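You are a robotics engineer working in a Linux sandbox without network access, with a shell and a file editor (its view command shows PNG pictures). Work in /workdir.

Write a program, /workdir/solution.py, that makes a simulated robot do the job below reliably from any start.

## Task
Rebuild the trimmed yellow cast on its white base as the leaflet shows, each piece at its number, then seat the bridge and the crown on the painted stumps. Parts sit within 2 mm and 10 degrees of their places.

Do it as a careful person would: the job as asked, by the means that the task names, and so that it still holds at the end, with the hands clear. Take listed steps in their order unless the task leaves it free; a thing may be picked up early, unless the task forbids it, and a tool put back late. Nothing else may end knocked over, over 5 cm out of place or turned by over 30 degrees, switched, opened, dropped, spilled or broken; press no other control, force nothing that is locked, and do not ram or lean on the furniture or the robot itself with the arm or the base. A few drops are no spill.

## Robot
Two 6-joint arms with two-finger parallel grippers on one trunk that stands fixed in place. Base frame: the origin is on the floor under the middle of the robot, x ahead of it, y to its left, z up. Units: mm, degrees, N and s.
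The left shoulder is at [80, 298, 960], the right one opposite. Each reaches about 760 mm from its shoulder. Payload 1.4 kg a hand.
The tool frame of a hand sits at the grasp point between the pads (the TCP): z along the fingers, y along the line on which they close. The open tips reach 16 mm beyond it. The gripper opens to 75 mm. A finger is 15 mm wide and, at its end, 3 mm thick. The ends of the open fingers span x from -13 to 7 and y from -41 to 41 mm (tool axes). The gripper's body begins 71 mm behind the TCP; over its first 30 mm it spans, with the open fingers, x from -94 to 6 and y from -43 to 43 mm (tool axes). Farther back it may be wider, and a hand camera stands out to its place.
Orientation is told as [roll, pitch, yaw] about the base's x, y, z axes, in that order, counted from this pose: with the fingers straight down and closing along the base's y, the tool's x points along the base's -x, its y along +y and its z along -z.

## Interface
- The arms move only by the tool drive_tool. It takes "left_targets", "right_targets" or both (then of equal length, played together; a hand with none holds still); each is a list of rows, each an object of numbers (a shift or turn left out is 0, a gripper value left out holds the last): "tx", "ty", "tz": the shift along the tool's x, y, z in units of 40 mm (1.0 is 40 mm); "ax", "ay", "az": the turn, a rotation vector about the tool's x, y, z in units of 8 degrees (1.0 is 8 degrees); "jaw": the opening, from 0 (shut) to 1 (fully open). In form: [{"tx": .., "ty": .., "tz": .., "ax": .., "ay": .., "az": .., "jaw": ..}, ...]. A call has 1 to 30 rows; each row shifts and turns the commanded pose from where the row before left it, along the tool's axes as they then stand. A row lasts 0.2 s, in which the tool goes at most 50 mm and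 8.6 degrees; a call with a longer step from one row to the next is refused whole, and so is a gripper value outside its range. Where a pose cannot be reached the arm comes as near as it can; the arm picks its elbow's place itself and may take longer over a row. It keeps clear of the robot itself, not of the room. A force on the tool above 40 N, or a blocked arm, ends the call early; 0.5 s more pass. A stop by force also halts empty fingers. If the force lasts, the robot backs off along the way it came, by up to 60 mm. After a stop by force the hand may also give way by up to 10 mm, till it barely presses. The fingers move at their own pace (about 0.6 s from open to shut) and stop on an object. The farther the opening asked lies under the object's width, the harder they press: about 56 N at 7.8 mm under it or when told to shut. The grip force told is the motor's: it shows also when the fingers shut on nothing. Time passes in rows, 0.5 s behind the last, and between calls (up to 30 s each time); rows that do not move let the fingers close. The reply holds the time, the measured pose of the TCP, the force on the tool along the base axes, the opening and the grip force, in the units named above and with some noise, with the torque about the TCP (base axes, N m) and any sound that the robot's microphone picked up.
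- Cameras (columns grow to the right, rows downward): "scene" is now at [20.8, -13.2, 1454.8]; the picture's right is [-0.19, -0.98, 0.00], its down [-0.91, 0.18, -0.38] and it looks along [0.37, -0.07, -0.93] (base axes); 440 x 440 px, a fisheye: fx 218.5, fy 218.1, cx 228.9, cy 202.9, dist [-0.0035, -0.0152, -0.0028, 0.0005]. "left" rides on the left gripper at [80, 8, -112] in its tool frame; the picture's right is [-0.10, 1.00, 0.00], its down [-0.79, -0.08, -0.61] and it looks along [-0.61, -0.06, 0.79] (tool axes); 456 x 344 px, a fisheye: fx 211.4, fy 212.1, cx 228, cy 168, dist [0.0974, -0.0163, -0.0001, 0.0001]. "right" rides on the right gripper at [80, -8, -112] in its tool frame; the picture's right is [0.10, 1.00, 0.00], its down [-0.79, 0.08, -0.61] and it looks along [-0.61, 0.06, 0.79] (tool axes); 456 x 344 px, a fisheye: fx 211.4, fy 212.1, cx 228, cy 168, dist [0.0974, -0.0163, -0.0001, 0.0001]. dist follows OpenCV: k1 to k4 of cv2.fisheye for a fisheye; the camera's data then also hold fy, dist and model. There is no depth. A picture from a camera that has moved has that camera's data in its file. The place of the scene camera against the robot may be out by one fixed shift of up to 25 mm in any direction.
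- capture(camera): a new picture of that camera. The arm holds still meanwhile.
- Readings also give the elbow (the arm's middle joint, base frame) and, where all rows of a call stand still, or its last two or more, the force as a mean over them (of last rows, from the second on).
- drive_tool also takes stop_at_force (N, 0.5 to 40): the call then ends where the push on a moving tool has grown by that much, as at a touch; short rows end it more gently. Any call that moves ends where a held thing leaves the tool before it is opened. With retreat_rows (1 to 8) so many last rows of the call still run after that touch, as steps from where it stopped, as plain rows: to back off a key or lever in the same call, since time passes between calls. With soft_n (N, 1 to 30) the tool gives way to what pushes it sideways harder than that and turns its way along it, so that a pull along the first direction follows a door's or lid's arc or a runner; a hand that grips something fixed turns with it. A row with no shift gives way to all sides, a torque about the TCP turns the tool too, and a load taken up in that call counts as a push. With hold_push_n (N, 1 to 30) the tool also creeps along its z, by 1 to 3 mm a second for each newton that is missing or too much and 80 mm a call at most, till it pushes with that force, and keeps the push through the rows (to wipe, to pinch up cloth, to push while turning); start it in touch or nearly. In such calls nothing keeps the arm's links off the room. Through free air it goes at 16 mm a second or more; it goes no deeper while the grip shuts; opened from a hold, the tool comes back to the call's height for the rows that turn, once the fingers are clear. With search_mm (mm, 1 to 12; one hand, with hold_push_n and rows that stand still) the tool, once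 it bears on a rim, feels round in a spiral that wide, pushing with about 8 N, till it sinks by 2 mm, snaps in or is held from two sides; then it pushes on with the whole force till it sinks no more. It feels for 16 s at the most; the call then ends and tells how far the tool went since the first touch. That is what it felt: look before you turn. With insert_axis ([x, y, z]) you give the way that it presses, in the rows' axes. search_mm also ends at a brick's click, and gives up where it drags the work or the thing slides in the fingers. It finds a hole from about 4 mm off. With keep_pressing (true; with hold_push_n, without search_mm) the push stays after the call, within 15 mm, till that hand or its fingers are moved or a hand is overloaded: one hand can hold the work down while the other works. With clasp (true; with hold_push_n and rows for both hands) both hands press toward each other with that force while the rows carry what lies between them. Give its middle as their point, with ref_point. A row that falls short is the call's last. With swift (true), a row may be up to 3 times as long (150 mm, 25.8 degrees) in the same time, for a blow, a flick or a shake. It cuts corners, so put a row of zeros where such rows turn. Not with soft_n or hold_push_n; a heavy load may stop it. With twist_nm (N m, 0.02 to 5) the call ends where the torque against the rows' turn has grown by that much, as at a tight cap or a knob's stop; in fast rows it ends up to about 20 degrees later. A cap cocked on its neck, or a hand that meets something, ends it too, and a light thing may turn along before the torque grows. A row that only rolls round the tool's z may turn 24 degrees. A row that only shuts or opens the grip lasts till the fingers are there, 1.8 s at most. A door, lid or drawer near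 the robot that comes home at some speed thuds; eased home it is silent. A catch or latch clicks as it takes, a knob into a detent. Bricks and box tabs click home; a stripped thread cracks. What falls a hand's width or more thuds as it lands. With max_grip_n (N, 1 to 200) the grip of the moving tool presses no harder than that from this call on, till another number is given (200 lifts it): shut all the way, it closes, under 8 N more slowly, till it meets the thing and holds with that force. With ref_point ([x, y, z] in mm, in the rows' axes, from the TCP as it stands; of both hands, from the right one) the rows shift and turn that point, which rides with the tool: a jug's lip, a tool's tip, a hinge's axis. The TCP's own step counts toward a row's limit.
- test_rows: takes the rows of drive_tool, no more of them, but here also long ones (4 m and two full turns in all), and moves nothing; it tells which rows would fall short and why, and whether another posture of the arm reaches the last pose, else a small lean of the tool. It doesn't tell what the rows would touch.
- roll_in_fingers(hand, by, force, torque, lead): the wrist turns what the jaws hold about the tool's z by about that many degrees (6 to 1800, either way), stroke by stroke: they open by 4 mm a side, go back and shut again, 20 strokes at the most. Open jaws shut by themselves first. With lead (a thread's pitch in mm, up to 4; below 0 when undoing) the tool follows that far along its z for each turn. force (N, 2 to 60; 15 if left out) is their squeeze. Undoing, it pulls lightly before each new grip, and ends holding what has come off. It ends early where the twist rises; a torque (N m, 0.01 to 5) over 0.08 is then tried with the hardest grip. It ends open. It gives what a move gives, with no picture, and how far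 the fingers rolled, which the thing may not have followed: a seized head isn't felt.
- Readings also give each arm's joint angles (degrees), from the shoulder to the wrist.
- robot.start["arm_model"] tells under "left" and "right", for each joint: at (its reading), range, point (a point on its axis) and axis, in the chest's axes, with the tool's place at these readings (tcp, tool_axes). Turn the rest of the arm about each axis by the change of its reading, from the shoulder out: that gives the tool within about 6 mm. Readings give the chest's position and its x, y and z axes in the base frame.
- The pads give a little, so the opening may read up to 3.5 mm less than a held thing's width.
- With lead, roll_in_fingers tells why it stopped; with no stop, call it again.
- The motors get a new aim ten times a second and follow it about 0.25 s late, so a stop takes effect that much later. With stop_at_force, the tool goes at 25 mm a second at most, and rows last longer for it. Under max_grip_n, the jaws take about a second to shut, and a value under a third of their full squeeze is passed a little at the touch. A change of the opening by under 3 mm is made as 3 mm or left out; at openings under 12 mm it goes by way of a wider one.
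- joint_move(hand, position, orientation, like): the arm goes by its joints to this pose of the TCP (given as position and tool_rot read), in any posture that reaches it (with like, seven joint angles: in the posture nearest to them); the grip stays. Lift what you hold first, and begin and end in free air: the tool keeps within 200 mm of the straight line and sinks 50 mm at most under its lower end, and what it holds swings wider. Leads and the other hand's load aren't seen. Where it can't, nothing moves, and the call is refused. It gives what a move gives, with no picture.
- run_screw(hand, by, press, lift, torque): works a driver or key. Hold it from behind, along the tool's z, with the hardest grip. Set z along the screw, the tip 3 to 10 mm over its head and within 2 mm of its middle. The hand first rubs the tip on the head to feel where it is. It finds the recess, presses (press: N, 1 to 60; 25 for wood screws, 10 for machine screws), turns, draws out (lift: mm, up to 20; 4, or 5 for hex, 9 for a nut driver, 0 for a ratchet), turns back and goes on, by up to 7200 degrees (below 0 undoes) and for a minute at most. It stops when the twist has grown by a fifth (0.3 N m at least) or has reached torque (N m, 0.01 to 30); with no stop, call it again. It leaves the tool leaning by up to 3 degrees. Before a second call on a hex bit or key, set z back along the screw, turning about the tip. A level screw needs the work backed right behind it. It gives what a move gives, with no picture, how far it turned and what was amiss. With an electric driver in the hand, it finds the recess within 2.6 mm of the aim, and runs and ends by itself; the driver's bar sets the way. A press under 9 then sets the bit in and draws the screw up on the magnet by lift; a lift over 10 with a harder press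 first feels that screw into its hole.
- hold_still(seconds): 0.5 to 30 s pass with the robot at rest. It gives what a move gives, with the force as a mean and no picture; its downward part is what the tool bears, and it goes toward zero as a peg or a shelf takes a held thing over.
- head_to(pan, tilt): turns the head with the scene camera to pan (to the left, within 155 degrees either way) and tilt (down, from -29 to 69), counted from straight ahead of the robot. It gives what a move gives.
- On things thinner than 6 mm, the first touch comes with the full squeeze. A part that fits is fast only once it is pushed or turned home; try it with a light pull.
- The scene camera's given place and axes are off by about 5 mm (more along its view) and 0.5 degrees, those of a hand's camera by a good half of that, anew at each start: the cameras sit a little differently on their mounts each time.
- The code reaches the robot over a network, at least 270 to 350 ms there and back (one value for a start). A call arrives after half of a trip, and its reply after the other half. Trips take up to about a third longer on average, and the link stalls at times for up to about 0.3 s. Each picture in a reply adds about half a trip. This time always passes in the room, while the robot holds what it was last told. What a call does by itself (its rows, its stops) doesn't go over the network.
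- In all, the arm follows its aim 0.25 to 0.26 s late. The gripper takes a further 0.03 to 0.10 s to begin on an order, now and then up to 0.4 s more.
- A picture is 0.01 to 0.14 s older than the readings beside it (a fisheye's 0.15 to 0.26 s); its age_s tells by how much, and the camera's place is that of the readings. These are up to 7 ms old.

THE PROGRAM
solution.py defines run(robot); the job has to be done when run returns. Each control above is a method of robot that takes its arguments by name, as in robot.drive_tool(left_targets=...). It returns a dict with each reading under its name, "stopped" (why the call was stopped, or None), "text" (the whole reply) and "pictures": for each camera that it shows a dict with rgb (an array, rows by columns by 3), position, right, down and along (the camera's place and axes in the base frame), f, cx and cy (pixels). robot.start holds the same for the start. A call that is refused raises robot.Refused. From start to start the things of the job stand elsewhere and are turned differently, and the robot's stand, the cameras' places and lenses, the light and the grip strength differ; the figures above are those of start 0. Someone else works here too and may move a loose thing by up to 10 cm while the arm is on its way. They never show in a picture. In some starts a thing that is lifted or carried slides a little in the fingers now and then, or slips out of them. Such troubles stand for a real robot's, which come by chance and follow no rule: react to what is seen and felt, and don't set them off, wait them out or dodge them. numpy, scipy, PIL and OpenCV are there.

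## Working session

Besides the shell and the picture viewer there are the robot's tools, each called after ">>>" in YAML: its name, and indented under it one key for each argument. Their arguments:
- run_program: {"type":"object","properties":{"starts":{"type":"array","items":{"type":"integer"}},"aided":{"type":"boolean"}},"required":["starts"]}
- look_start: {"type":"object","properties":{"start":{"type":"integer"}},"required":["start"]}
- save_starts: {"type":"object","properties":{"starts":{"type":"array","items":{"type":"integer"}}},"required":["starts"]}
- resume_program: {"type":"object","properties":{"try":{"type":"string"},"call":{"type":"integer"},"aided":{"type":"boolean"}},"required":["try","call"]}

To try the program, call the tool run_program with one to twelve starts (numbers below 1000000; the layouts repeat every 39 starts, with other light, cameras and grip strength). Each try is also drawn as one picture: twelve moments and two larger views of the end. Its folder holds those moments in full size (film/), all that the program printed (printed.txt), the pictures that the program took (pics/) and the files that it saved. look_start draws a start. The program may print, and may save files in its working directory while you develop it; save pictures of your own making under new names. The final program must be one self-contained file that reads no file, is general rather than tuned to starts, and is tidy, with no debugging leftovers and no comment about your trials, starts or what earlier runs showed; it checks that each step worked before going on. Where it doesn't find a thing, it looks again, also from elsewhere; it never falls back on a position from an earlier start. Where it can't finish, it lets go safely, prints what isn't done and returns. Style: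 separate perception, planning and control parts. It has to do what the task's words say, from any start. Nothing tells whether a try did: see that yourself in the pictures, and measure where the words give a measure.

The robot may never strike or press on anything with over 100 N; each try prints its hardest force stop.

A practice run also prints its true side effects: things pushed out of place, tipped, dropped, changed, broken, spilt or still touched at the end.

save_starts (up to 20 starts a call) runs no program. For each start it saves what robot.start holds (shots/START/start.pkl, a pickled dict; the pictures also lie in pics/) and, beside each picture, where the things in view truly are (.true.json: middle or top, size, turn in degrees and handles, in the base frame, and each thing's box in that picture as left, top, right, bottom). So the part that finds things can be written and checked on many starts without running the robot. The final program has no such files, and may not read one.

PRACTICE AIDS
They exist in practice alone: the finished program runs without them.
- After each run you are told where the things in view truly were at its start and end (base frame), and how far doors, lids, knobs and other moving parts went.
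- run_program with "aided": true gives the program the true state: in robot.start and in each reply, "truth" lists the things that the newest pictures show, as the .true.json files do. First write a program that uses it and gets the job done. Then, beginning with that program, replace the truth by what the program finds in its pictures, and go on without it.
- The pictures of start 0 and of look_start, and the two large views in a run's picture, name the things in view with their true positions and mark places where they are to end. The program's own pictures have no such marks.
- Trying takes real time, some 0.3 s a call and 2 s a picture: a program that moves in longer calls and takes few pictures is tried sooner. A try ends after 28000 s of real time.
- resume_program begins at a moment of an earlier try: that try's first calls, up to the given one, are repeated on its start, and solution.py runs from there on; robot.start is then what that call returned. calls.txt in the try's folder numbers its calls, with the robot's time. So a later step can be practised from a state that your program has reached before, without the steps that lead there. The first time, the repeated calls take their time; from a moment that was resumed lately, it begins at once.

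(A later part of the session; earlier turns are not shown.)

```bash
cd /workdir; cat runs/036_start0/say.txt | cut -c1-330; echo; cat runs/036_start6/say.txt | cut -c1-420
```

```text
104 via ready
118 CK 0
118 [('mol', 1.3, 90, ''), ('red', 1.0, 0, ''), ('cro', 0.9, 0, 'R'), ('bri', 1.0, 0, 'R')] 9
140 pick red die left tilt 0 off 1.0 tries 3 [-1. 0.3 0.6] w 9.8 8.8 sc 1.15
204 out  [-0.7 -2.5 3.7] P[-0.8 -2.3 3.1] P[-0.6 -2.3 3.1] [-0.6 -2.6 4.2] P[-0.6 -2.6 3.4] P[-0.6 -2.7 3.5] [-0.5 -2.3 3.2] [-0.6 -2.2 3.1] [-0.3 -2.2 3.1] [-0. -2.1 2.9] [-0.2 -2.1 2.9] [-0.4 -2.2 3.1] [-0.2 -2.2 3.1] [-0.3 -2.2 3.] [-0.4 -2.2 3.1] [-0.4 -2.1 3.] [-0.1 -2.2 3.1] [-0.1 -2.1 3.1] [-0.3 -2. 3.3] [-0.3 -2.2 3.3] [
204
213 put 0 1 [-1.9 0.5 3. -0. 0.1 0.] 0.8
229 pick red die left tilt 0 off 0.9 tries 0 [0.5 0.1 0.7] w 14.0 13.2 sc 1.14
247 in  [0. -1. 6.2] P[0.6 -0.7 2.] P[0.6 -0.8 1.9] aim [-0.1 -0.1 9.8] h 1.7 [-0.6 0.4 -1.7]
253 check [-0.2 -0. -0.4 -0.6] 1.32
253 CK 1
270 pick gap piece left tilt 0 off 1.0 tries 3 [0.6 1. -1.] w 14.0 13.2 sc 1.37
294 in  [2. -3.5 11.8] [-0.7 0.1 9.1] P[-0.8 0.2 8.6] P[-1. 0.3 8.1] P[-0.6 0.5 1.8] aim [-0.9 0.1 11.2] h 0.2 [-0.7 1. -3.8]
300 check [-0.1 1.2 0.3 0.1] 1.48
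300 CK 2
313 pick blue die left tilt 0 off 1.0 tries 1 [0.2 0.9 -0.4] w 14.0 13.2 sc 1.36
334 in  [3.1 -2.8 10.5] [-0.3 -0.5 4.9] P[0.8 -0.4 1.9] P[0.5 -0.4 1.9] aim [0.3 -0.1 10.3] h 1.3 [-1. -0.2 -0.7]
340 check [0.1 0.3 0.1 0.9] 1.05
340 CK 3
351 pick short front piece left tilt 0 off 1.4 tries 0 [0.6 0.5 0.8] w 15.3 14.8 sc 1.25
371 in  [3.3 -3.5 11.5] [-1. -0.9 6.5] P[-0.8 -0.5 2.1] P[-0.6 -1. 1.6] aim [-0.7 -0.1 11.1] h 0.2 [-1.7 0.7 -1.4]
377 check [0.2 0.5 0.1 -0.2] 1.46
377 CK 4
391 pick long front piece right tilt -22 off 2.5 tries 1 [1.3 0.7 -0.8] w 15.0 14.1 sc 1.32
413 in  [2.5 -5.1 10.4] [-1.1 -0.7 3.9] P[-0.7 -0.4 0.8] P[-0.4 -0.3 0.2] aim [-0.5 -0.1 10.3] h -0.2 [0.6 0.6 -0.3]
419 check [-0.1 1.2 0.4 0.4] 1.51
419 CK 5
431 pick green die left tilt 7 off 3.1 tries 0 [-0.9 -0. 0.7] w 14.0 13.2 sc 1.31
455 in  [1.7 -3.7 10.3] [-0.6 -0.2 7.8] P[-0.1 -0.6 3.3] P[0.2 -0.8 1.5] P[0.1 -0.6 0.5] aim [0.1 -0.1 10.2] h 0.1 [0.3 0.8 -0.6]
462 check [0.2 -0.1 0.2 0.2] 1.35
462 CK 6
475 pick molar piece right tilt 0 off 1.4 tries 1 [0.8 0. -0.2] w 14.0 13.2 sc 1.10
485 put 90 1 [2.6 3.5 2.1 0.1 -0.2 0.4] 0.2
504 pick molar piece right tilt 37 off 2.0 tries 0 [-0.2 1.2 0.1] w 14.0 13.0 sc 1.13
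514 put 0 1 [1.2 0.7 3.3 0.3 -0.4 -0.] -0.6
535 pick molar piece left tilt 0 off 3.6 tries 2 [0.7 -0.1 -0.] w 14.0 13.2 sc 1.22
557 in  [2.6 -2.6 11.7] [0.1 0.6 7.3] P[0.3 0.2 5.6] P[0.1 -0. 4.8] P[0.3 0.2 4.4] aim [0.9 -0.1 11.2] h 3.1 [-0.8 2.6 0.1]
564 check [-0.3 -0.2 0.2 0.7] 1.52
564 CK 7
592 pick bridge left tilt 7 off 2.7 tries 5 [0.6 1.4 -1.3] w 10.4 9.7 sc 1.04
612 in  [-0.3 -3.3 6.3] [-0.2 -1.1 2.5] P[-0.3 -0.1 0.6] P[-0.4 -0. 0.9] aim [-0.7 0.1 5.8] h 0.1 [-0.1 0. 0.5]
618 check [0.3 -0.2 0.6 0.2] 1.17
618 CK 8
645
654
687 pick crown left tilt -30 off 1.6 tries 2 [-0. 0.4 -0.3] w 10.3 8.8 sc 0.87
690 slid [-0.9 -0.1 1. 1.2 12.3 -1.6]
705 in  [0.4 -2.1 4.7] [-1.6 0.8 0.9] P[-1.7 0.6 0.8] P[-2.2 0.5 0.7] aim [-0.7 0.1 4.6] h 0.3 [1.8 1. -1.8]
712 check [0.2 -0.3 -0.1 0.] 1.3
712 CK 9
714 review bridg -0.0 0.78
716 check [-0. 0.2 0.7 -0.6] 1.04
721 cpu 230 t 1642.0

111 CK 0
111 [('mol', 1.3, 90, ''), ('cro', 1.0, 0, 'R'), ('bri', 1.0, 0, 'R')] 9
130 pick red die left tilt 0 off 1.8 tries 2 [-0.4 1. 0.8] w 9.8 9.0 sc 1.31
146 in  [0.1 -1.2 3.9] P[-0.2 -1. 1.3] P[-0. -1.2 1.4] aim [0.1 0.1 9.8] h 0.9 [0.6 0.3 -1.2]
152 check [-0.1 -0.2 0.2 -0.5] 1.33
152 CK 1
167 pick gap piece left tilt 0 off 0.3 tries 2 [0.2 1.5 0.1] w 14.0 13.2 sc 1.26
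170 slid [-1.7 0.3 -2.7 -2.3 0.2 1.]
217 out  [2.3 0.9 11.4] [-0.5 1.2 12.2] [-0.6 0.9 11.6] [-0.5 1.6 12.] [-0.7 1. 12.1] [-0.7 0.8 11.8] [-0.6 0.8 11.5] [-0.9 1. 12.2] [-1.5 1.3 12.6] [-1.1 1.3 12.3] [-1.1 1.3 12.2] [-1.1 0.6 11.9] [-1.4 0.5 12.2] [-1.5 0.5 12.4] [-0.9 1.1 11.6] [-0.5 1.5 12.] [-1.7 1. 12.8] [-1.2 0.9 12.1] [-0.9 1. 11.6] [-1.3 0.6 12.]
217
229 put 0 3 [1.1 -0.4 0.6 0. -0.1 -0.5] 0.4
234
257
271
295
342 pick gap piece left tilt 23 off 3.0 tries 2 [-0.2 0. 0.] w 14.0 15.6 sc 1.04
342
364 pick gap piece right tilt 7 off -1.5 tries 3 [-2.4 -0.4 -0.5] w 11.2 10.3 sc 1.27
374 put 180 1 [0.1 -1.1 4.3 -0.5 0.1 0.4] -0.1
401
438
461
477 pick gap piece right tilt -45 off 0.6 tries 0 [1. -0.1 0.3] w 10.5 9.2 sc 1.10
488 put 90 1 [5.3 0.3 9.8 0.1 0. -0.4] -0.0
493
526 pick gap piece right tilt 0 off 0.9 tries 2 [0.1 -1.3 0.2] w 14.0 13.0 sc 1.35
536 put 90 1 [-2.3 -1.2 2.3 -0.1 0.1 0.2] 0.5
555 pick gap piece left tilt -45 off 2.9 tries 1 [-0.5 -0.6 -0.5] w 14.0 13.2 sc 1.17
558 slid [1.2 -0.2 2.2 -0.4 11.5 -0.1]
569 slid [2. 0.2 -2.3 -0.1 11.2 -1.8]
612 out  [3.9 -4.1 7.] [-2.1 1.3 9.7] [-0. 0.7 10.1] [3. 1. 7.5] P[3. 0.8 7.3] P[3.1 0.8 7.3] [3. 0.7 7.1] [3. 0.9 6.9] [3. 0.9 7.4] [3.1 0.8 7.1] [3.1 1. 7.9] [2.9 0.9 7.8] [2.9 1. 7.6] [2.9 0.9 7.7] [2.7 1. 7.1] [2.6 1. 7.4] [2.8 0.9 6.4] [2.8 0.7 7.7] [2.6 0.8 7.] [2.6 0.8 6.9] [2.6 0.7 6.8] [2.6 0.6 7.2]
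612
621 put 0 1 [-0.4 0.5 1.5 0.2 0. -0.2] 0.3
626
655 pick gap piece left tilt 0 off 1.9 tries 0 [-0.8 -1. 0.5] w 14.0 13.2 sc 1.25
670 put 90 5 [-0.7 -0. 1.9 0.1 0.2 0.8] -1.8
686 pick gap piece left tilt -45 off 2.8 tries 0 [0.4 0. -0.8] w 14.0 13.2 sc 1.10
689 slid [3.7 -0.3 -0.7 0.9 -11.4 -1.1]
696 put 90 1 [1.7 -1.1 0.1 -0. -0.2 0.1] -0.0
705
737 pick gap piece left tilt -45 off None tries 3 [-0.3 0.2 -1.] w 14.0 13.2 sc 1.17
759 in  [3.6 -4.7 7.5] [0.3 2.4 7.4] [-0. 1.5 7.4] [-0.4 -0.8 1.9] P[-0.5 -0.5 0.8] P[-0.5 -0.7 0.8] aim [-0.5 -0.1 7.5] h 3.1 [1.2 2. -0.3]
765 check [-0.1 0.8 -0.2 -0.5] 1.46
765 CK 2
765
765 cpu 240 t None
```

```bash
cd /workdir; cat dev/tr.py; cat runs/036_start2/say.txt | cut -c1-400; echo; cat runs/036_start5/say.txt | cut -c1-400
```

```text
exec(open('/workdir/dev/sv.py').read())
def true_pose(e,part):
    t=[t for t in e['truth'] or [] if t['name'].endswith(part.name)]
    return t[0] if t else None
def table(d,lo=0,hi=1e9,what=None):
  for e in shots(d,lo,hi,what):
    if not e['parts']: continue
    p,T=e['parts'][0]; t=true_pose(e,p); b=[x for x in e['truth'] or [] if 'cast base' in x['name']]
    row='%d %s %-6s'%(e['call'],e['what'],p.name[:6])
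    if e.get('cast') is not None and b and t:
        B=shift(*b[0]['centre'][:2],794)@turn('z',b[0]['yaw'])
        row+=' est %s true %s base err %s'%((apply(inverse(e['cast']@p.seat)@T,p.middle)-p.middle).round(1),(apply(inverse(B@p.seat),t['centre'])-p.middle).round(1),fmt(change_between(B,e['cast'])))
    elif t: row+=' err %s'%(apply(T,p.middle)-t['centre']).round(1)
    print(re.sub(' +',' ',row),'tilt',round(lean(T)),t and t['tilt'],'%.2f'%e.get('score',e.get('support')))
import re
if sys.argv[0].endswith('tr.py'):
    a=sys.argv; table(glob.glob('/workdir/runs/%s*'%a[1])[0],float(a[2]),float(a[3]),a[4].split(',') if len(a)>4 else None)
107 CK 0
107 [('mol', 1.3, 90, '')] 9
126 pick red die left tilt 0 off 0.3 tries 4 [0.1 0.4 0.5] w 9.8 8.9 sc 1.31
142 in  [0.3 -1.5 6.9] P[-0.4 -1.5 1.1] P[-0.1 -1.5 1.2] aim [0.1 0.1 9.8] h 0.6 [-1.6 0. -6.3]
148 check [0.2 -0. 0.3 -1.2] 1.27
148 CK 1
159 pick gap piece left tilt 7 off 3.2 tries 0 [-0.2 -0.1 -0.3] w 14.0 13.2 sc 1.38
179 in  [3.1 -2.3 10.7] [0.1 -0.3 8.2] P[-0.2 0.2 6.9] P[-0.4 0.2 1.9] P[-0.1 0.2 1.2] aim [-0.3 0.1 10.5] h 0.5 [0.3 0.4 1.2]
185 check [-0.1 1.1 0.2 0.5] 1.44
185 CK 2
198 pick blue die left tilt -22 off 1.9 tries 1 [0. 0.2 -0.] w 14.0 12.9 sc 1.27
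216 in  [3. -2.9 10.2] [-1.6 -1. 7.7] P[-0.8 -0.3 0.5] P[-1.1 -0.3 0.5] aim [-0.3 0.1 10.1] h 0.1 [-0.3 0.6 0.7]
222 check [-0.2 0.2 0.1 0.4] 1.13
222 CK 3
230 pick short front piece left tilt -7 off None tries 0 [0.4 0.4 -0.4] w 15.5 14.9 sc 1.29
248 in  [2. -4.9 11.1] [-0.6 -1.1 5.6] P[-0.4 -0.6 0.9] P[-0.2 -0.5 0.5] aim [-0.9 0.1 10.7] h -0.1 [-0.4 0.1 -2.1]
254 check [0. 0. -0.3 -0.3] 1.18
254 CK 4
266 pick long front piece right tilt -7 off 0.8 tries 0 [-1. 0.4 1.2] w 14.9 15.2 sc 1.35
284 in  [2.6 -4.6 10.9] [-0.6 -0.6 4.1] P[-0.2 -0.5 1.1] P[0.1 -0.3 0.7] aim [-0.7 -0.1 10.6] h 0.0 [-0.1 0.4 -0.]
290 check [0. 1.4 1.1 0.1] 1.49
290 CK 5
302 pick green die left tilt 0 off 1.4 tries 0 [-0.9 -0.9 -0.5] w 14.0 12.9 sc 1.25
320 in  [2.4 -3.9 11.1] [-0.9 -0.1 3.7] P[-1.1 -0.1 1.4] P[-1. -0. 1.3] aim [-0.5 0.1 10.8] h 0.2 [1.5 1. -2.2]
327 check [0.2 -0.9 -0.5 -0.9] 1.34
327 CK 6
341 pick molar piece left tilt -7 off 2.0 tries 1 [0. 0.6 -0.3] w 14.0 13.2 sc 1.33
351 put 90 1 [-0.8 1.6 4.8 0.2 0. 0.] -0.6
368 pick molar piece right tilt 37 off 2.5 tries 0 [-1.1 0.7 -0.5] w 14.0 12.9 sc 1.17
371 slid [-6. 1.1 9.8 0.8 -0.5 3.5]
422 out  [8.1 -3.4 16.8] [4.6 -1.3 13.1] [3.9 -1.3 13.9] [-1.5 -1.8 16.3] [-1. -0.2 16.3] [-1.7 -1. 16.6] [-1.9 0. 16.6] [-2. 0.2 16.5] [-1.9 0. 16.5] [-2.4 -0.3 16.3] [-2.1 -0.3 16.3] [-2.5 -0.6 16.3] [-3. -0.1 16.5] [-3. -0.4 16.4] [-3.1 -0.6 16.5] [-3.1 -0.6 16.5] [-3.4 -0.7 16.7] [-3.3 -0.7 16.8] [-2.8 -0.3 16.4] [-3.4 -0.5 16.6]
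422
431 put 0 1 [1.8 0.8 1. 0.1 -0.4 0.1] -0.3
436
465 pick molar piece right tilt -45 off 2.8 tries 0 [1. -0. 0.2] w 14.0 13.2 sc 1.20
475 put 0 1 [5.6 2. 7. 0.2 0. -0.5] 0.3
480
511 pick molar piece right tilt 0 off 2.9 tries 1 [0.4 -1.1 0.1] w 14.0 13.2 sc 1.21
521 put 90 1 [0.7 -0.2 2.3 -0.1 0.2 0.1] -0.1
531
556
587 pick molar piece right tilt -45 off 2.8 tries 0 [0.3 -0.8 0.6] w 14.0 12.9 sc 1.37
597 put 0 1 [2.1 0.1 4.6 -0.1 -0.2 0.3] -0.3
616 pick molar piece left tilt 0 off 3.8 tries 1 [-0.1 1.1 0.] w 14.0 13.2 sc 1.29
642 in  [2.7 -4.2 11.9] [1.7 -1.9 11.3] [1.3 1.3 11.2] [-0.5 1.6 7.] P[0.4 0.8 3.7] P[0.4 1.1 2.8] P[0.4 1. 1.9] aim [0.9 -0.1 11.4] h 0.3 [2.7 1. -2.]
649 check [-0.4 -0.1 0.1 0.6] 1.5
649 CK 7
653 review long  -0.6 0.79
655 check [0.3 0. -0.4 -0.] 1.13
669 pick bridge left tilt 0 off 0.9 tries 0 [0.1 -0.5 0.8] w 10.3 9.6 sc 1.01
689 in  [-0.2 -1.8 6.8] [0.2 -0.1 6.7] [-1.9 0.3 2.5] P[-1.7 0.4 2.8] P[-2.3 -0.3 2.3] aim [-1.3 0.3 6.6] h 0.2 [0.5 -0.4 -0.9]
695 check [0.4 -0.2 0.6 0.2] 1.1
695 CK 8
715 pick crown right tilt -15 off 2.1 tries 4 [-0.2 0.5 1.3] w 10.3 8.9 sc 0.91
718 slid [-1.6 0.2 4.7 0.3 7.5 -0.4]
723 slid [1.2 0.9 4.8 2.9 4.2 -1.3]
733 slid [-3.9 -0.2 -0.9 -0.3 -14.4 2.9]
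778 slid [-0.3 -0.7 -1.2 0. -1.1 -2.5]
789 slid [-1.9 0.2 -3.3 0.8 0.5 -1.7]
796 slid [0.6 0.3 2.3 0.6 0.9 -1.8]
809 slid [2.6 -0.2 0.3 -0.2 14.2 0.1]
829 out  [-4.4 -2.2 -1.3] P[-1.2 -4.1 -0.6] P[0. -6.5 -4.] P[-0.7 -7.2 -4.3] [4.7 0.9 -1.7] P[3.1 -0.5 -2.9] P[2.8 0.4 -2.8] [1.8 0.2 0.5] [2.8 0.9 -0.1] [4. -0.6 -0.4] [4.2 -0. 0.4] [3.2 -0.1 -0.1] [2. -0.5 0.4] [3.5 0.4 0.5] [3.4 0.2 -4.1] P[3.2 0.1 -4.1] P[2.8 1.4 -4.7] [3.8 0. -0.2] [3.3 0.4 -0.2] [2.8 0.5 0.8] P[2.7 0.5 0.7] P[2.6 0.2 0.7] [2.7 -0.6 -3.4] P[4. -0.4 0.1] P[4.4 -0.6 -0.] [5. 1.
829
838 put 0 1 [0.8 0.7 0.2 0.2 -0.3 -0.1] 0.3
847
853
870
883
908 pick crown right tilt 27 off 2.3 tries 1 [-0.1 0.5 0.6] w 9.8 8.2 sc 1.22
914 slid [-0.5 -1.4 0.6 -2. 2.9 3.7]
919 put 180 2 [1.1 -0.7 5. -0.1 0.1 -0.5] 0.2
927
942 pick crown right tilt 30 off 2.5 tries 1 [0.8 0.1 -0.] w 10.3 8.9 sc 1.27
952 put 110 1 [4.2 2.2 3.5 0.1 -0.1 -0.2] -0.1
957
986
1006
1006 cpu 357 t None

91 via ready
110 CK 0
110 [('mol', 1.4, 90, '')] 9
123 pick red die left tilt 15 off 2.2 tries 1 [0. -0.6 -0.5] w 9.8 8.5 sc 1.22
143 in  [-1.2 -3.8 11.1] [0.3 0.1 10.8] [0.1 -0.5 7.1] P[0. -0.7 2.2] P[-0.1 -0.9 2.3] aim [-0.3 -0.5 10.9] h 1.2 [2.7 0.2 -0.8]
149 check [-0.2 0.4 0.2 -0.7] 1.37
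149 CK 1
160 pick gap piece left tilt 0 off -0.3 tries 0 [-1.4 -1.3 -0.8] w 14.0 13.2 sc 1.36
180 in  [2.6 -3.2 11.3] [2.3 -1.3 11.] [0.6 -0.2 7.4] P[0.9 -0.1 4.3] P[1.1 -0.2 4.1] aim [0.7 -0.1 11.] h 2.9 [1.2 -0. -0.9]
186 check [-0.1 0.6 0. 0.5] 1.56
186 CK 2
191
228 pick blue die left tilt -22 off -0.0 tries 4 [0.5 -0.3 -1.2] w 14.0 13.3 sc 1.31
238 put 0 1 [0.5 0.1 0.1 0. -0.1 0.4] -0.6
243
262
275
287
311 pick blue die left tilt 7 off 0.2 tries 0 [0.1 0.1 0.3] w 14.0 13.0 sc 1.06
322 put 90 1 [-0.7 -0.1 0.2 -0.1 -0. -0.3] 0.0
330
371
396 pick blue die left tilt 37 off 0.1 tries 6 [0.7 0.3 -1.8] w 14.0 13.0 sc 1.05
407 put 0 1 [3.6 0.7 0.8 0.1 0.1 0.2] -0.8
421 pick blue die left tilt 0 off None tries 0 [-0.6 -0.5 -0.3] w 14.0 13.3 sc 0.92
456 in  [3.4 -3.2 8.9] [-0.4 0.6 7.8] [-0.7 1.3 4.4] P[-0.8 1.1 4.2] P[-0.5 0.9 4.4] [-0.2 0.4 7.6] [-0.9 1.3 7.3] [1.1 0.1 3.6] P[0.6 0.4 3.] P[0.6 0.1 2.6] aim [-1.1 0.3 8.] h 4.3 [0.8 0.7 -2.]
462 check [-0.1 0.1 0.5 0.3] 1.32
462 CK 3
475 pick short front piece left tilt 0 off 0.5 tries 1 [0.1 -0.6 -0.1] w 15.3 14.8 sc 1.30
486 put 2 2 [-0.6 -1.3 3.7 0.1 0.2 -0.1] 0.3
503 pick short front piece left tilt 0 off 2.9 tries 0 [-0.4 0.1 0.] w 16.0 15.5 sc 1.29
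521 in  [3. -3.8 11.3] [0.9 -0.7 5.8] P[0.7 -0.4 1.9] P[0.6 -0.2 1.6] aim [0.7 -0.1 10.9] h 0.4 [2.2 0.8 -0.4]
527 check [0. -0.1 0.2 0.6] 1.54
527 CK 4
536
563
595 pick long front piece right tilt -7 off -0.9 tries 1 [0.4 0.1 -0.1] w 16.6 15.8 sc 1.31
606 put 2 2 [0.4 1. 3.7 0. -0. -0.1] -0.9
625 pick long front piece left tilt 0 off 2.9 tries 1 [0.3 0.5 -0.3] w 15.5 14.6 sc 1.31
643 in  [2.4 -4.4 11.2] [0.3 -0.7 5.7] P[0.1 -0.6 1.7] P[0. -0.6 1.9] aim [-0.5 0.1 10.9] h 1.0 [-0.1 0.1 -0.1]
649 check [0.2 1.3 1.2 -0.2] 1.24
649 CK 5
662 pick green die left tilt 0 off 1.5 tries 1 [0.3 0.2 0.6] w 10.7 9.9 sc 1.24
673 put 0 2 [2.4 -1.8 3.9 -0.2 -0.2 0.2] -0.5
689 pick green die left tilt 0 off 2.1 tries 0 [-0.3 0.4 0.3] w 14.0 13.2 sc 1.24
707 in  [3.4 -3.7 10.5] [-0.4 -0.2 4.2] P[-0.4 -0.5 0.7] P[-0.2 -0.4 0.6] aim [-0.3 0.1 10.3] h 0.2 [0.2 0.7 0.5]
713 check [-0.2 -0.1 -0.3 -0.3] 1.32
713 CK 6
716
747 pick molar piece left tilt -45 off 2.5 tries 1 [0. 0.4 0.1] w 14.0 13.2 sc 1.32
758 put 0 1 [0.8 0.3 0. 0.3 -0.2 -0.3] -0.2
772 pick molar piece left tilt 0 off None tries 0 [1. 0. -0.7] w 14.0 13.2 sc 1.24
790 in  [2.1 -3.6 9.5] [0.1 -0.2 2.4] P[0.2 -0.2 -0.2] P[0.1 -0.5 -0.4] aim [0.1 -0.1 9.4] h 0.1 [1.3 1.2 1.7]
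796 check [-0.3 -0. 0. 0.3] 1.45
796 CK 7
819 pick bridge left tilt 0 off -0.1 tries 3 [0.8 0.6 0.4] w 10.3 9.7 sc 1.11
830 put 0 2 [-1.7 0.4 -0. 0. 0.2 0.] 0.6
847 pick bridge left tilt 0 off -1.4 tries 0 [0.3 -0.9 0.3] w 10.3 9.9 sc 1.23
865 in  [1.2 -2.8 4.7] [0.2 -0. 1.] P[0.2 -0.1 1.] P[0.2 -0.1 1.1] aim [0.1 -0.1 4.6] h 1.0 [0.4 -0.2 3.9]
871 check [0.2 -0. 0.2 0.3] 1.13
871 CK 8
891 pick crown left tilt -22 off None tries 4 [-0.1 -0.3 0.] w 10.3 8.8 sc 0.87
894 slid [-5.4 -0.4 -2.9 -1. -29. 2.7]
941 out  [-0.6 -0.5 3.7] [-0.3 0.1 4.] [-0.3 -0.3 3.6] [-0.2 -0.7 3.6] [0.7 0.5 4.3] [-0. -0.7 4.] [-0.3 -0. 3.6] [0.2 -0.4 4.] [0.1 -0.3 4.] [-0.1 -0.7 3.8] [0.6 -0.1 4.5] [-0.2 0.3 4.1] [0.9 -0.2 4.2] [-0.1 0.6 4.] [0.4 0.4 4.1] [-0. 0.2 3.9] [-0.1 0.4 3.8] [1.2 0.4 4.4] [-0.1 0.4 3.9] [0.8 0.4 4.3]
941
943
1005 out  [0.1 -2.5 8.4] [-0.2 0.2 3.7] P[-0.3 0.5 3.2] P[-0.3 0.2 3.1] [0.4 0.3 3.7] [-0.1 -0.6 3.3] [-0.3 0. 3.4] [-0. -0.4 3.3] [1.6 -0.3 5.] [1.6 -0.2 4.9] [1.2 0.3 4.2] [0. 0.4 3.5] [0.2 -0.2 3.3] [0.2 -0.8 3.2] [0.8 1.5 4.3] [1.3 1. 3.7] [0.6 0. 3.3] [3.4 1.4 5.3] [1.9 1.1 4.] [1. 2.2 4.3] [-1.3 0.5 4.] [2.4 0.7 2.] P[2.7 0.2 3.4] P[2.6 0.3 3.2]
1005
1007
1007 cpu 305 t 2308.5
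```

```bash
cd /workdir; ls -l --time-style=full-iso solution.py runs/036_start*/film.png runs/036_start*/say.txt | cut -c24-; python dev/tr.py 036_start0 130 250 | cut -c1-170
```

```text
t  859941 1970-01-01 00:00:00.000000000 +0000 runs/036_start0/film.png
t    3189 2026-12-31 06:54:01.503544170 +0000 runs/036_start0/say.txt
t 1003700 1970-01-01 00:00:00.000000000 +0000 runs/036_start2/film.png
t    4425 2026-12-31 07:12:16.375590349 +0000 runs/036_start2/say.txt
t  841446 1970-01-01 00:00:00.000000000 +0000 runs/036_start5/film.png
t    3950 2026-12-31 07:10:05.259584819 +0000 runs/036_start5/say.txt
t  870001 1970-01-01 00:00:00.000000000 +0000 runs/036_start6/film.png
t    2409 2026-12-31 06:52:14.079539639 +0000 runs/036_start6/say.txt
t  144974 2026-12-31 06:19:37.714119184 +0000 solution.py
131 sight red di err [ 4. -0.4 1.7] tilt 1 0 1.15
133 sight red di err [ 3.1 -2.5 1.9] tilt 0 0 1.08
135 sight red di err [ 3.1 -2.6 1. ] tilt 0 0 1.16
137 sight red di err [ 3.1 -2.2 1.1] tilt 0 0 1.16
139 sight red di err [ 3. -2.3 1.3] tilt 0 0 1.19
143 held red di err [ 2.6 -2.4 2. ] tilt 2 1 1.19
146 held red di est [-0.2 -4.5 39.5] true [ 0.2 -3.2 36. ] base err [ 3.4 1.9 -1.2 0. -0.2 0.1] tilt 1 1 1.18
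148 held red di est [ 0.3 -4.4 21.8] true [ 0.2 -3.2 18. ] base err [ 3.3 2.2 -0.9 0.1 -0.1 0.1] tilt 0 0 1.24
150 held red di est [ 1.6 -3.6 13.7] true [ 1.9 -2.3 10. ] base err [ 3.2 1.9 -0.8 -0.2 0.3 -0. ] tilt 1 1 1.25
152 held red di est [-0.7 -2.3 3.7] true [-0.4 -0.1 1. ] base err [ 3. 1.7 -1.1 0.1 -0. 0.1] tilt 1 0 1.33
154 held red di est [-0.6 -2.1 3.1] true [-0.4 -0.1 -0. ] base err [ 3.6 1.3 -1.4 -0.1 0.1 0.3] tilt 1 0 1.40
156 held red di est [-0.6 -2. 3.1] true [-0.4 -0.1 -0. ] base err [ 3.6 1.4 -2.4 -0.1 0.1 0.2] tilt 1 0 1.35
159 held red di est [-0.6 -2.8 10.2] true [ 0.1 -1. 7. ] base err [ 3.2 1.7 -0.9 0.2 0.2 0.1] tilt 1 0 1.14
161 held red di est [-0.5 -2.3 4.2] true [-0.4 -0.1 1. ] base err [ 3.4 1.3 -1.5 -0.2 0.1 -0. ] tilt 1 0 1.32
163 held red di est [-0.5 -2.2 3.4] true [-0.4 -0.1 -0. ] base err [ 3.9 1. -1.7 -0.2 0. 0. ] tilt 2 1 1.38
165 held red di est [-0.5 -2.3 3.5] true [-0.4 -0.1 -0. ] base err [ 3.5 0.9 -2.4 -0.2 -0. -0.1] tilt 1 0 1.36
168 held red di est [-0.5 -1.9 5.9] true [-0.4 -0.1 3. ] base err [ 3.3 1.2 -0.4 0. -0.1 0.1] tilt 2 1 1.24
170 held red di est [-0.4 -1.9 3.2] true [-0.4 -0.1 -0. ] base err [ 3.7 0.8 -1.4 -0. -0.2 -0. ] tilt 1 0 1.35
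172 held red di est [-0.4 -1.8 3. ] true [-0.4 -0.1 -0. ] base err [ 3.8 1. -1.7 -0.1 0. -0.1] tilt 2 0 1.33
174 held red di est [-0.4 -1.8 3.1] true [-0.4 -0.1 -0. ] base err [ 3.8 0.7 -1.7 0. -0.2 0. ] tilt 2 0 1.31
176 held red di est [-0. -1.7 2.9] true [-0.4 -0.1 -0. ] base err [ 3.6 0.5 -1.7 0.1 -0.2 0. ] tilt 2 0 1.35
178 held red di est [-0.3 -1.8 2.9] true [-0.4 -0.1 -0. ] base err [ 3.4 0.3 -1.2 -0. -0.1 0. ] tilt 1 0 1.34
180 held red di est [-0.3 -1.8 3.1] true [-0.4 -0.1 -0. ] base err [ 3.6 0.2 -1.4 -0.2 0.1 -0.1] tilt 2 0 1.36
182 held red di est [-0.3 -1.8 3.1] true [-0.4 -0.1 -0. ] base err [ 3.1 -0.3 -1.6 -0. -0. -0.1] tilt 2 1 1.37
184 held red di est [-0.3 -1.9 2.9] true [-0.4 -0.1 -0. ] base err [ 3.3 -0.5 -1.4 -0. -0. -0.1] tilt 2 1 1.36
186 held red di est [-0.3 -1.8 3. ] true [-0.4 -0.1 -0. ] base err [ 3.1 -0.8 -1.5 -0.1 -0.1 -0.1] tilt 2 1 1.35
188 held red di est [-0.3 -1.7 3. ] true [-0.4 -0.1 -0. ] base err [ 2.9 -0.9 -1.2 -0.1 -0.1 -0.1] tilt 2 1 1.38
190 held red di est [-0.2 -1.9 3.1] true [-0.4 -0.1 -0. ] base err [ 2.5 -1.2 -1.5 -0.2 0.1 -0.3] tilt 1 1 1.39
192 held red di est [-0.2 -1.9 3.1] true [-0.4 -0.1 -0. ] base err [ 2.7 -1.2 -1.5 0. 0. -0.1] tilt 1 1 1.39
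194 held red di est [-0.3 -1.8 3.3] true [-0.4 -0.1 -0. ] base err [ 2.6 -1.3 -1.5 -0.1 -0.1 -0.1] tilt 1 1 1.37
196 held red di est [-0.4 -1.9 3.3] true [-0.4 -0.1 -0. ] base err [ 2.4 -1.6 -1.7 -0.2 -0.1 -0.1] tilt 1 1 1.35
198 held red di est [-0.2 -2. 3.3] true [-0.4 -0.1 -0. ] base err [ 2.4 -1.5 -1.6 -0.2 -0.2 -0.2] tilt 1 1 1.37
200 held red di est [-0.4 -2. 3.3] true [-0.4 -0.1 -0. ] base err [ 2.2 -1.6 -1.2 -0.1 -0.2 -0.2] tilt 1 1 1.37
202 held red di est [-0.5 -1.9 3.1] true [-0.4 -0.1 -0. ] base err [ 2.1 -1.9 -1.2 -0.1 -0.3 -0.2] tilt 1 1 1.36
204 held red di est [-0.5 -1.8 3.2] true [-0.4 -0.1 -0. ] base err [ 2.2 -2. -1.3 -0.1 -0.2 -0.2] tilt 1 1 1.36
209 held red di err [ 0.8 -0. 1.7] tilt 1 2 1.19
218 sight red di err [1.7 1.7 1.3] tilt 0 0 0.87
221 sight red di err [ 2.7 -0.4 -0.5] tilt 0 0 1.01
223 sight red di err [3.2 0.2 0.7] tilt 0 0 1.06
226 sight red di err [ 3.4 -0.5 0.9] tilt 0 0 1.14
228 sight red di err [3.3 0.2 0.5] tilt 0 0 1.12
232 held red di err [2.8 0.5 0.7] tilt 1 0 1.18
235 held red di est [-0.3 -1.5 47.9] true [-1.6 -1.9 46. ] base err [ 3.1 1.6 -1.8 -0.2 -0. -0.1] tilt 0 1 1.24
237 held red di est [ 0.6 -3.6 22.9] true [-0.7 -3.7 21. ] base err [ 2.7 0.4 -1.5 -0.3 -0.2 -0.1] tilt 0 2 1.24
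239 held red di est [-0.2 -3.9 24.4] true [-1.6 -4.2 23. ] base err [ 2.7 0.3 -1.5 -0.1 -0.1 -0.2] tilt 0 1 1.24
241 held red di est [ 0.2 -3.4 14.2] true [-0.7 -3.7 13. ] base err [ 3.5 1.8 -1.3 0. -0.1 0.2] tilt 0 1 1.26
243 held red di est [ 0.1 -0.9 6.2] true [-1.2 -0.6 4. ] base err [ 3.2 2.7 -2.1 0.1 -0.1 0.1] tilt 1 1 1.23
245 held red di est [ 0.7 -0.5 2. ] true [-0.4 -0.1 -0. ] base err [ 3.8 3.8 -2. 0.1 0. 0.2] tilt 1 1 1.23
247 held red di est [ 0.7 -0.6 1.9] true [-0.4 -0.1 -0. ] base err [ 3.9 4.2 -3.1 0.2 0. 0.2] tilt 1 1 1.24
```

```bash
cd /workdir; python dev/tr.py 036_start6 155 345 | cut -c1-170 | awk 'NR<16 || NR>32'
```

```text
155 sight gap pi err [ 5.8 -1.4 0.3] tilt 0 0 1.21
157 sight gap pi err [ 8. -1.9 1.8] tilt 0 0 1.17
160 sight gap pi err [ 7.2 -1.8 0.8] tilt 0 0 1.26
162 sight gap pi err [ 7.5 -2.2 0.7] tilt 1 0 1.22
164 sight gap pi err [ 7.5 -1.7 0.6] tilt 1 0 1.17
166 sight gap pi err [ 7.3 -2.4 -0.4] tilt 1 0 1.21
170 held gap pi err [ 9.1 -3.8 -0.7] tilt 1 1 1.24
173 held gap pi est [ 0.3 -3.6 43.7] true [ 0.3 -4.3 44.6] base err [ 1.5 -0.2 -0.2 -0. -1.2 -0.1] tilt 0 2 1.33
175 held gap pi est [ 3.7 -3.4 24.1] true [ 3.1 -3.9 24.6] base err [ 2.1 -0.2 -0.1 -0.2 -1. 0. ] tilt 1 2 1.37
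177 held gap pi est [ 3.3 -3.6 15. ] true [ 3.1 -3.9 14.6] base err [ 1.8 -0.9 -0.4 -0.3 -0.8 0. ] tilt 2 1 1.26
179 held gap pi est [ 2.5 0.6 11.4] true [ 2.4 0.3 11.6] base err [ 1.1 -0.7 -1.4 -0.4 -0.9 0. ] tilt 3 1 1.17
181 held gap pi est [-0. 1. 12.2] true [-0.4 -0.1 11.6] base err [ 1.1 -0.8 -2.1 -0.9 -0.5 -0. ] tilt 3 1 1.13
183 held gap pi est [-0.1 0.7 11.6] true [-1.2 0.5 11.6] base err [ 1.5 -0.7 -1.6 -0.7 -0.4 -0.1] tilt 3 2 1.13
185 held gap pi est [ 0. 1.3 11.9] true [-1.2 0.5 11.6] base err [ 1.3 -0.5 -1.6 -0.7 -0.5 -0.1] tilt 3 1 1.15
187 held gap pi est [-0.2 0.7 12.1] true [-1.2 0.5 11.6] base err [ 1.2 -0.2 -2.1 -0.9 -0.4 -0.1] tilt 3 2 1.14
234 sight gap pi err [-18.2 -4.2 5.8] tilt 0 149 0.38
288 sight gap pi err [-1.8 -0.3 -4.8] tilt 180 149 1.12
290 sight gap pi err [3.1 1.3 2.8] tilt 180 149 1.07
292 sight gap pi err [ 1.6 0. -1.2] tilt 180 149 1.03
295 sight gap pi err [ 2.5 -0. 1.9] tilt 180 149 1.01
295 sight gap pi err [ 2.5 -0. 1.9] tilt 180 149 1.01
326 sight gap pi err [0.4 1.8 0.6] tilt 180 149 1.06
328 sight gap pi err [ 3.5 -0.9 -0.3] tilt 180 149 0.92
330 sight gap pi err [2. 1.8 3.9] tilt 180 149 1.04
332 sight gap pi err [ 1.6 0.4 -0.7] tilt 180 149 1.09
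335 sight gap pi err [ 3.1 -0.5 2.9] tilt 180 149 1.04
337 sight gap pi err [ 2.8 -0.4 3. ] tilt 180 149 1.03
339 sight gap pi err [ 2.8 -0.3 3.1] tilt 180 149 1.01
341 sight gap pi err [ 3. -0.7 3.2] tilt 180 149 1.03
```

```bash
cd /workdir; python dev/tr.py 036_start6 215 235 | cut -c1-170; python dev/sv.py 036_start6 164 235 - 15 45; python dev/tr.py 036_start2 355 437 | cut -c1-170 | awk 'NR<16 || NR>31'
```

```text
215 held gap pi est [-0.2 0.7 11.6] true [-1.2 0.5 11.6] base err [ 2.9 2.7 -1.9 -0.6 -0.4 0.3] tilt 4 3 1.12
217 held gap pi est [-0.5 0.2 11.9] true [-1.2 0.5 11.6] base err [ 3.2 2.7 -1.9 -1. -0.4 0. ] tilt 5 3 1.23
223 held gap pi err [2.1 0.8 0.6] tilt 0 2 1.37
234 sight gap pi err [-24.5 -9.9 4.6] tilt 0 149 0.08
234 sight gap pi err [-18.2 -4.2 5.8] tilt 0 149 0.38
356 sight molar err [-0.6 -1.3 0. ] tilt 90 90 1.30
360 sight molar err [ 3. 3.1 -5.9] tilt 90 90 1.20
362 sight molar err [ 2.4 2.7 -4.6] tilt 90 90 1.20
365 sight molar err [1.6 4. 0.6] tilt 91 90 1.17
367 sight molar err [1.4 4.1 0.4] tilt 91 90 1.15
371 held molar err [ 0.4 5.3 -10.9] tilt 89 90 1.14
374 held molar est [-0.1 -3.3 38.7] true [-8.5 -4.4 40.5] base err [ 2.6 1.3 1.4 0.3 -0.1 0.8] tilt 1 3 1.21
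376 held molar est [ 0.9 -5.7 21.8] true [-6.9 -7.1 23.5] base err [ 1.9 2.4 1.8 -0.5 0.2 1.6] tilt 0 2 1.30
378 held molar est [ 3.4 -3.4 22.6] true [-4.3 -4. 24.5] base err [ 2. 2.2 1.7 -0.3 0.1 1.2] tilt 0 2 1.32
380 held molar est [ 5.6 -3.7 16.8] true [-2.8 -5.3 17.5] base err [ 2.3 2.1 1.6 -0.3 -0. 0.9] tilt 1 2 1.34
382 held molar est [ 5.7 -2.1 16.5] true [-3. -2.4 17.5] base err [ 3. 0.8 1.5 -0.3 0. 0.9] tilt 0 2 1.36
384 held molar est [ 7.8 -3.3 16.8] true [-0.7 -4.3 17.5] base err [ 2.7 -0.1 0.5 -0.7 0.1 0.7] tilt 1 2 1.31
386 held molar est [ 4.6 -1.2 13.1] true [-4.5 -2.6 14.5] base err [ 2.2 0.3 0.5 -0.6 0.2 0.7] tilt 1 2 1.31
388 held molar est [ 3.9 -1. 13.9] true [-3.8 -1.8 15.5] base err [ 2.3 0.3 0.4 -0.7 0.3 0.8] tilt 2 2 1.33
390 held molar est [-1.2 -1.6 16.3] true [-8. -2.2 17.5] base err [ 2.9 1.6 0.1 -0.8 -0.2 -0.3] tilt 2 6 1.25
427 held molar err [11.5 5.2 -1.5] tilt 3 12 1.12
436 sight molar err [20.8 6.7 6.6] tilt 0 90 0.13
436 sight molar err [22.4 9.6 -7.9] tilt 0 90 0.67
```

View /workdir/dev/a.png

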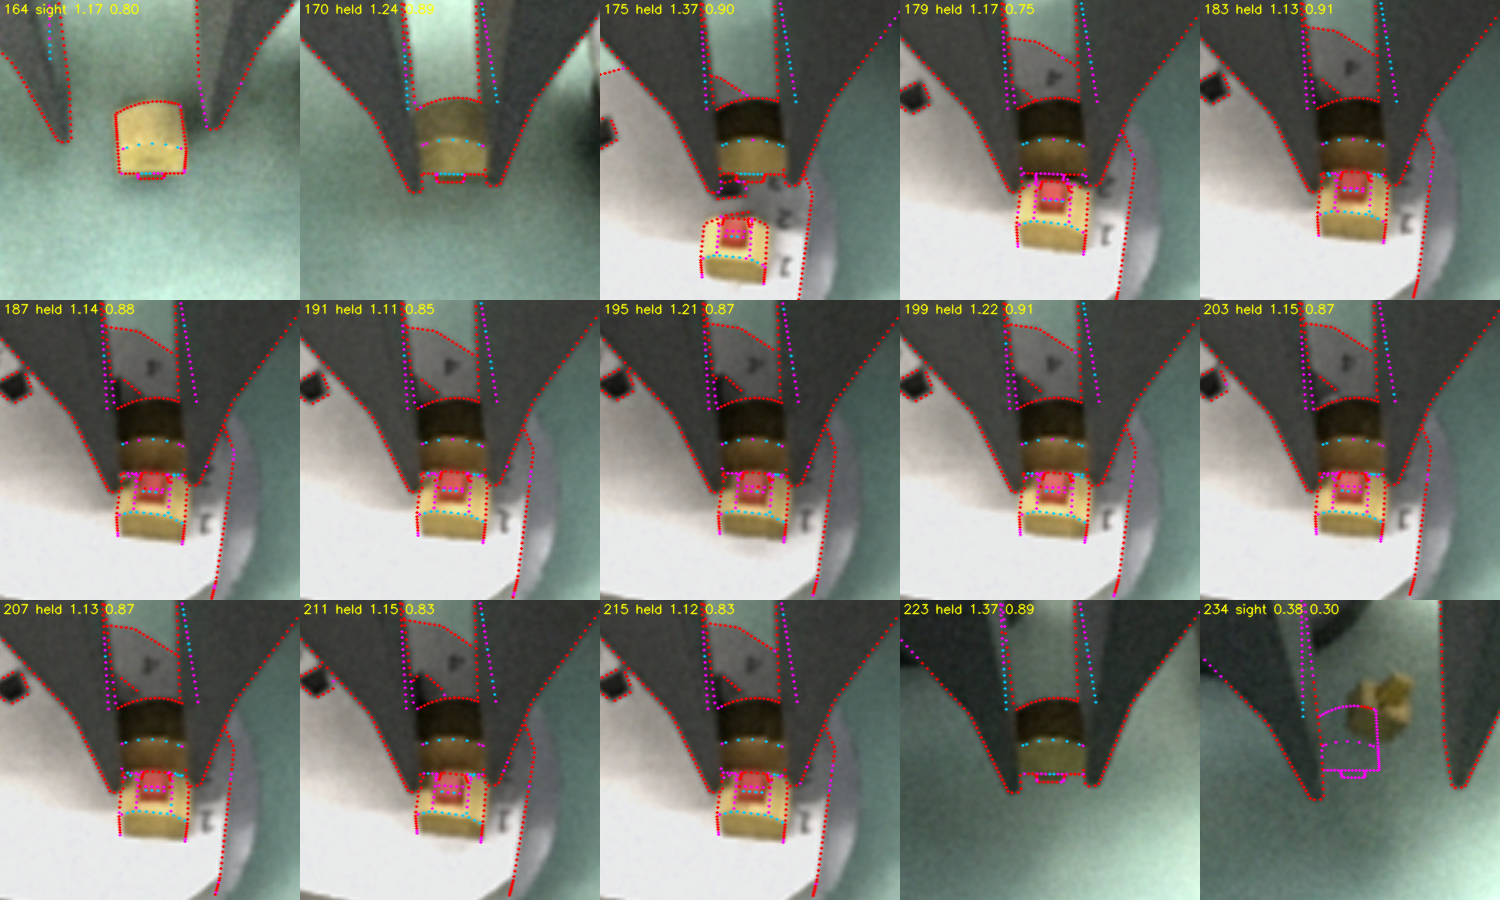

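```bash
cd /workdir; python dev/tr.py 036_start6 548 575 | cut -c1-150; python dev/tr.py 036_start6 680 760 | cut -c1-150; grep -n "^16[5-9]\|^170" runs/036_start6/calls.txt | cut -c1-300
```

```text
550 sight gap pi err [ 1.8 -2.7 2.1] tilt 90 90 1.17
552 sight gap pi err [ 2.4 -3.6 2.4] tilt 90 90 1.18
554 sight gap pi err [ 2.4 -4. 2.2] tilt 90 90 1.18
558 held gap pi err [ 2.2 -5.1 0.4] tilt 78 89 1.11
561 held gap pi est [ 1.7 -1.8 42.4] true [ 4.5 -3.7 45.6] base err [ 2.7 -0.1 2.2 -0.8 -2.1 -0.5] tilt 0 12 0.87
563 held gap pi est [ 4.4 -2.6 22.8] true [ 5.9 -3.5 25.6] base err [ 3.1 0.3 2.8 -1.4 -2. -0.4] tilt 2 10 0.44
565 held gap pi est [ 2.4 -3.8 15.2] true [ 3.9 -4.5 17.6] base err [ 3.1 0. 2. -2. -1.1 -0.4] tilt 3 10 0.61
567 held gap pi est [ 3.9 -3.9 7. ] true [ 5.3 -4.3 9.6] base err [ 2.7 -0.4 1.2 -2.1 -1.7 -0.4] tilt 2 11 0.45
569 held gap pi est [0.4 1. 9.4] true [2.4 0.3 9.6] base err [ 2.6 -0.4 0.9 -1.7 -1.2 -0.4] tilt 13 10 0.61
571 held gap pi est [2.3 0.3 9.8] true [ 4.6 -0.1 9.6] base err [ 2.4 -0.5 0.5 -1.3 -1.6 -0.4] tilt 13 11 0.58
573 held gap pi est [5.2 0.6 7.3] true [7.4 0.4 6.6] base err [ 2.6 -0. 0.1 -1.8 -1.2 -0.5] tilt 12 12 0.83
575 held gap pi est [5.2 0.5 7.1] true [7.4 0.4 6.6] base err [ 2.1 -1.2 -0.5 -2. -1.2 -0.7] tilt 12 12 0.67
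680 sight gap pi err [ 4.6 -1.2 1.9] tilt 90 90 1.21
683 sight gap pi err [ 4.1 -1.5 2. ] tilt 90 90 1.10
685 sight gap pi err [ 4.1 -1.7 2.3] tilt 91 90 1.13
689 held gap pi err [ 0.4 -2.3 0.3] tilt 102 91 0.94
692 held gap pi err [ 1.3 0.9 -0.5] tilt 90 79 0.78
701 sight gap pi err [ 1.8 -2.6 1.6] tilt 90 90 1.26
705 sight gap pi err [ 3. 2.2 -0.4] tilt 90 90 0.87
705 sight gap pi err [ 3. 2.2 -0.4] tilt 90 90 0.87
726 sight gap pi err [ 2.5 -4.3 1.6] tilt 90 90 1.17
728 sight gap pi err [ 4.1 -2.6 1.6] tilt 90 90 1.21
730 sight gap pi err [ 2.9 -4.4 2. ] tilt 90 90 1.19
732 sight gap pi err [ 3.5 -5.4 1.5] tilt 90 90 1.19
734 sight gap pi err [ 3.1 -5.2 1.6] tilt 90 90 1.22
736 sight gap pi err [ 3.5 -5.3 1.6] tilt 90 90 1.17
740 held gap pi err [ 2.6 -5. 1.2] tilt 89 89 1.08
743 held gap pi est [ 2.9 -2.4 40.9] true [ 4.1 -3.1 43.6] base err [ 3.5 -0.1 2.9 -0.1 -2.2 -0.3] tilt 1 0 0.46
745 held gap pi est [ 2.7 -1.8 23.1] true [ 3.9 -1.7 25.6] base err [ 3.8 0.4 2.6 0.9 -2.6 0.5] tilt 2 2 0.40
747 held gap pi est [ 3.1 -3.6 14.5] true [ 4.1 -3.1 16.6] base err [ 3.7 -0.4 2.4 0.3 -2. 0.1] tilt 3 3 0.57
749 held gap pi est [ 3.9 -4.6 7.5] true [ 4.4 -4.5 9.6] base err [ 3.5 -0.9 1.2 -0.3 -1.2 -0.1] tilt 2 2 0.74
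751 held gap pi est [0.8 2. 7.4] true [1.8 2.2 9.6] base err [ 3.2 -0.8 0.5 0. -1.4 0.1] tilt 5 4 0.84
753 held gap pi est [0.7 1.5 7.3] true [1.2 1.4 9.6] base err [ 3.2 -0.7 0.6 -0.4 -1.3 -0.1] tilt 5 5 0.85
755 held gap pi est [ 0.2 -1.1 1.9] true [ 0.9 -0.8 4.6] base err [ 2.5 -1.8 1.5 -0.1 -1.5 -0.2] tilt 5 4 0.69
757 held gap pi est [-0.2 -0.7 0.8] true [ 0.9 -0.8 3.6] base err [ 2. -3.4 -0. 0.1 -1.7 -0.1] tilt 4 4 0.49
759 held gap pi est [-0.1 -0.9 0.8] true [ 0.9 -0.8 3.6] base err [ 2. -4.4 -2. -0.1 -1.3 -0.5] tilt 4 4 0.61
165:165 455.9 s drive_tool
166:166 456.2 s capture
167:167 458.7 s drive_tool
168:168 461.2 s drive_tool
169:169 463.4 s drive_tool
170:170 463.8 s capture
```

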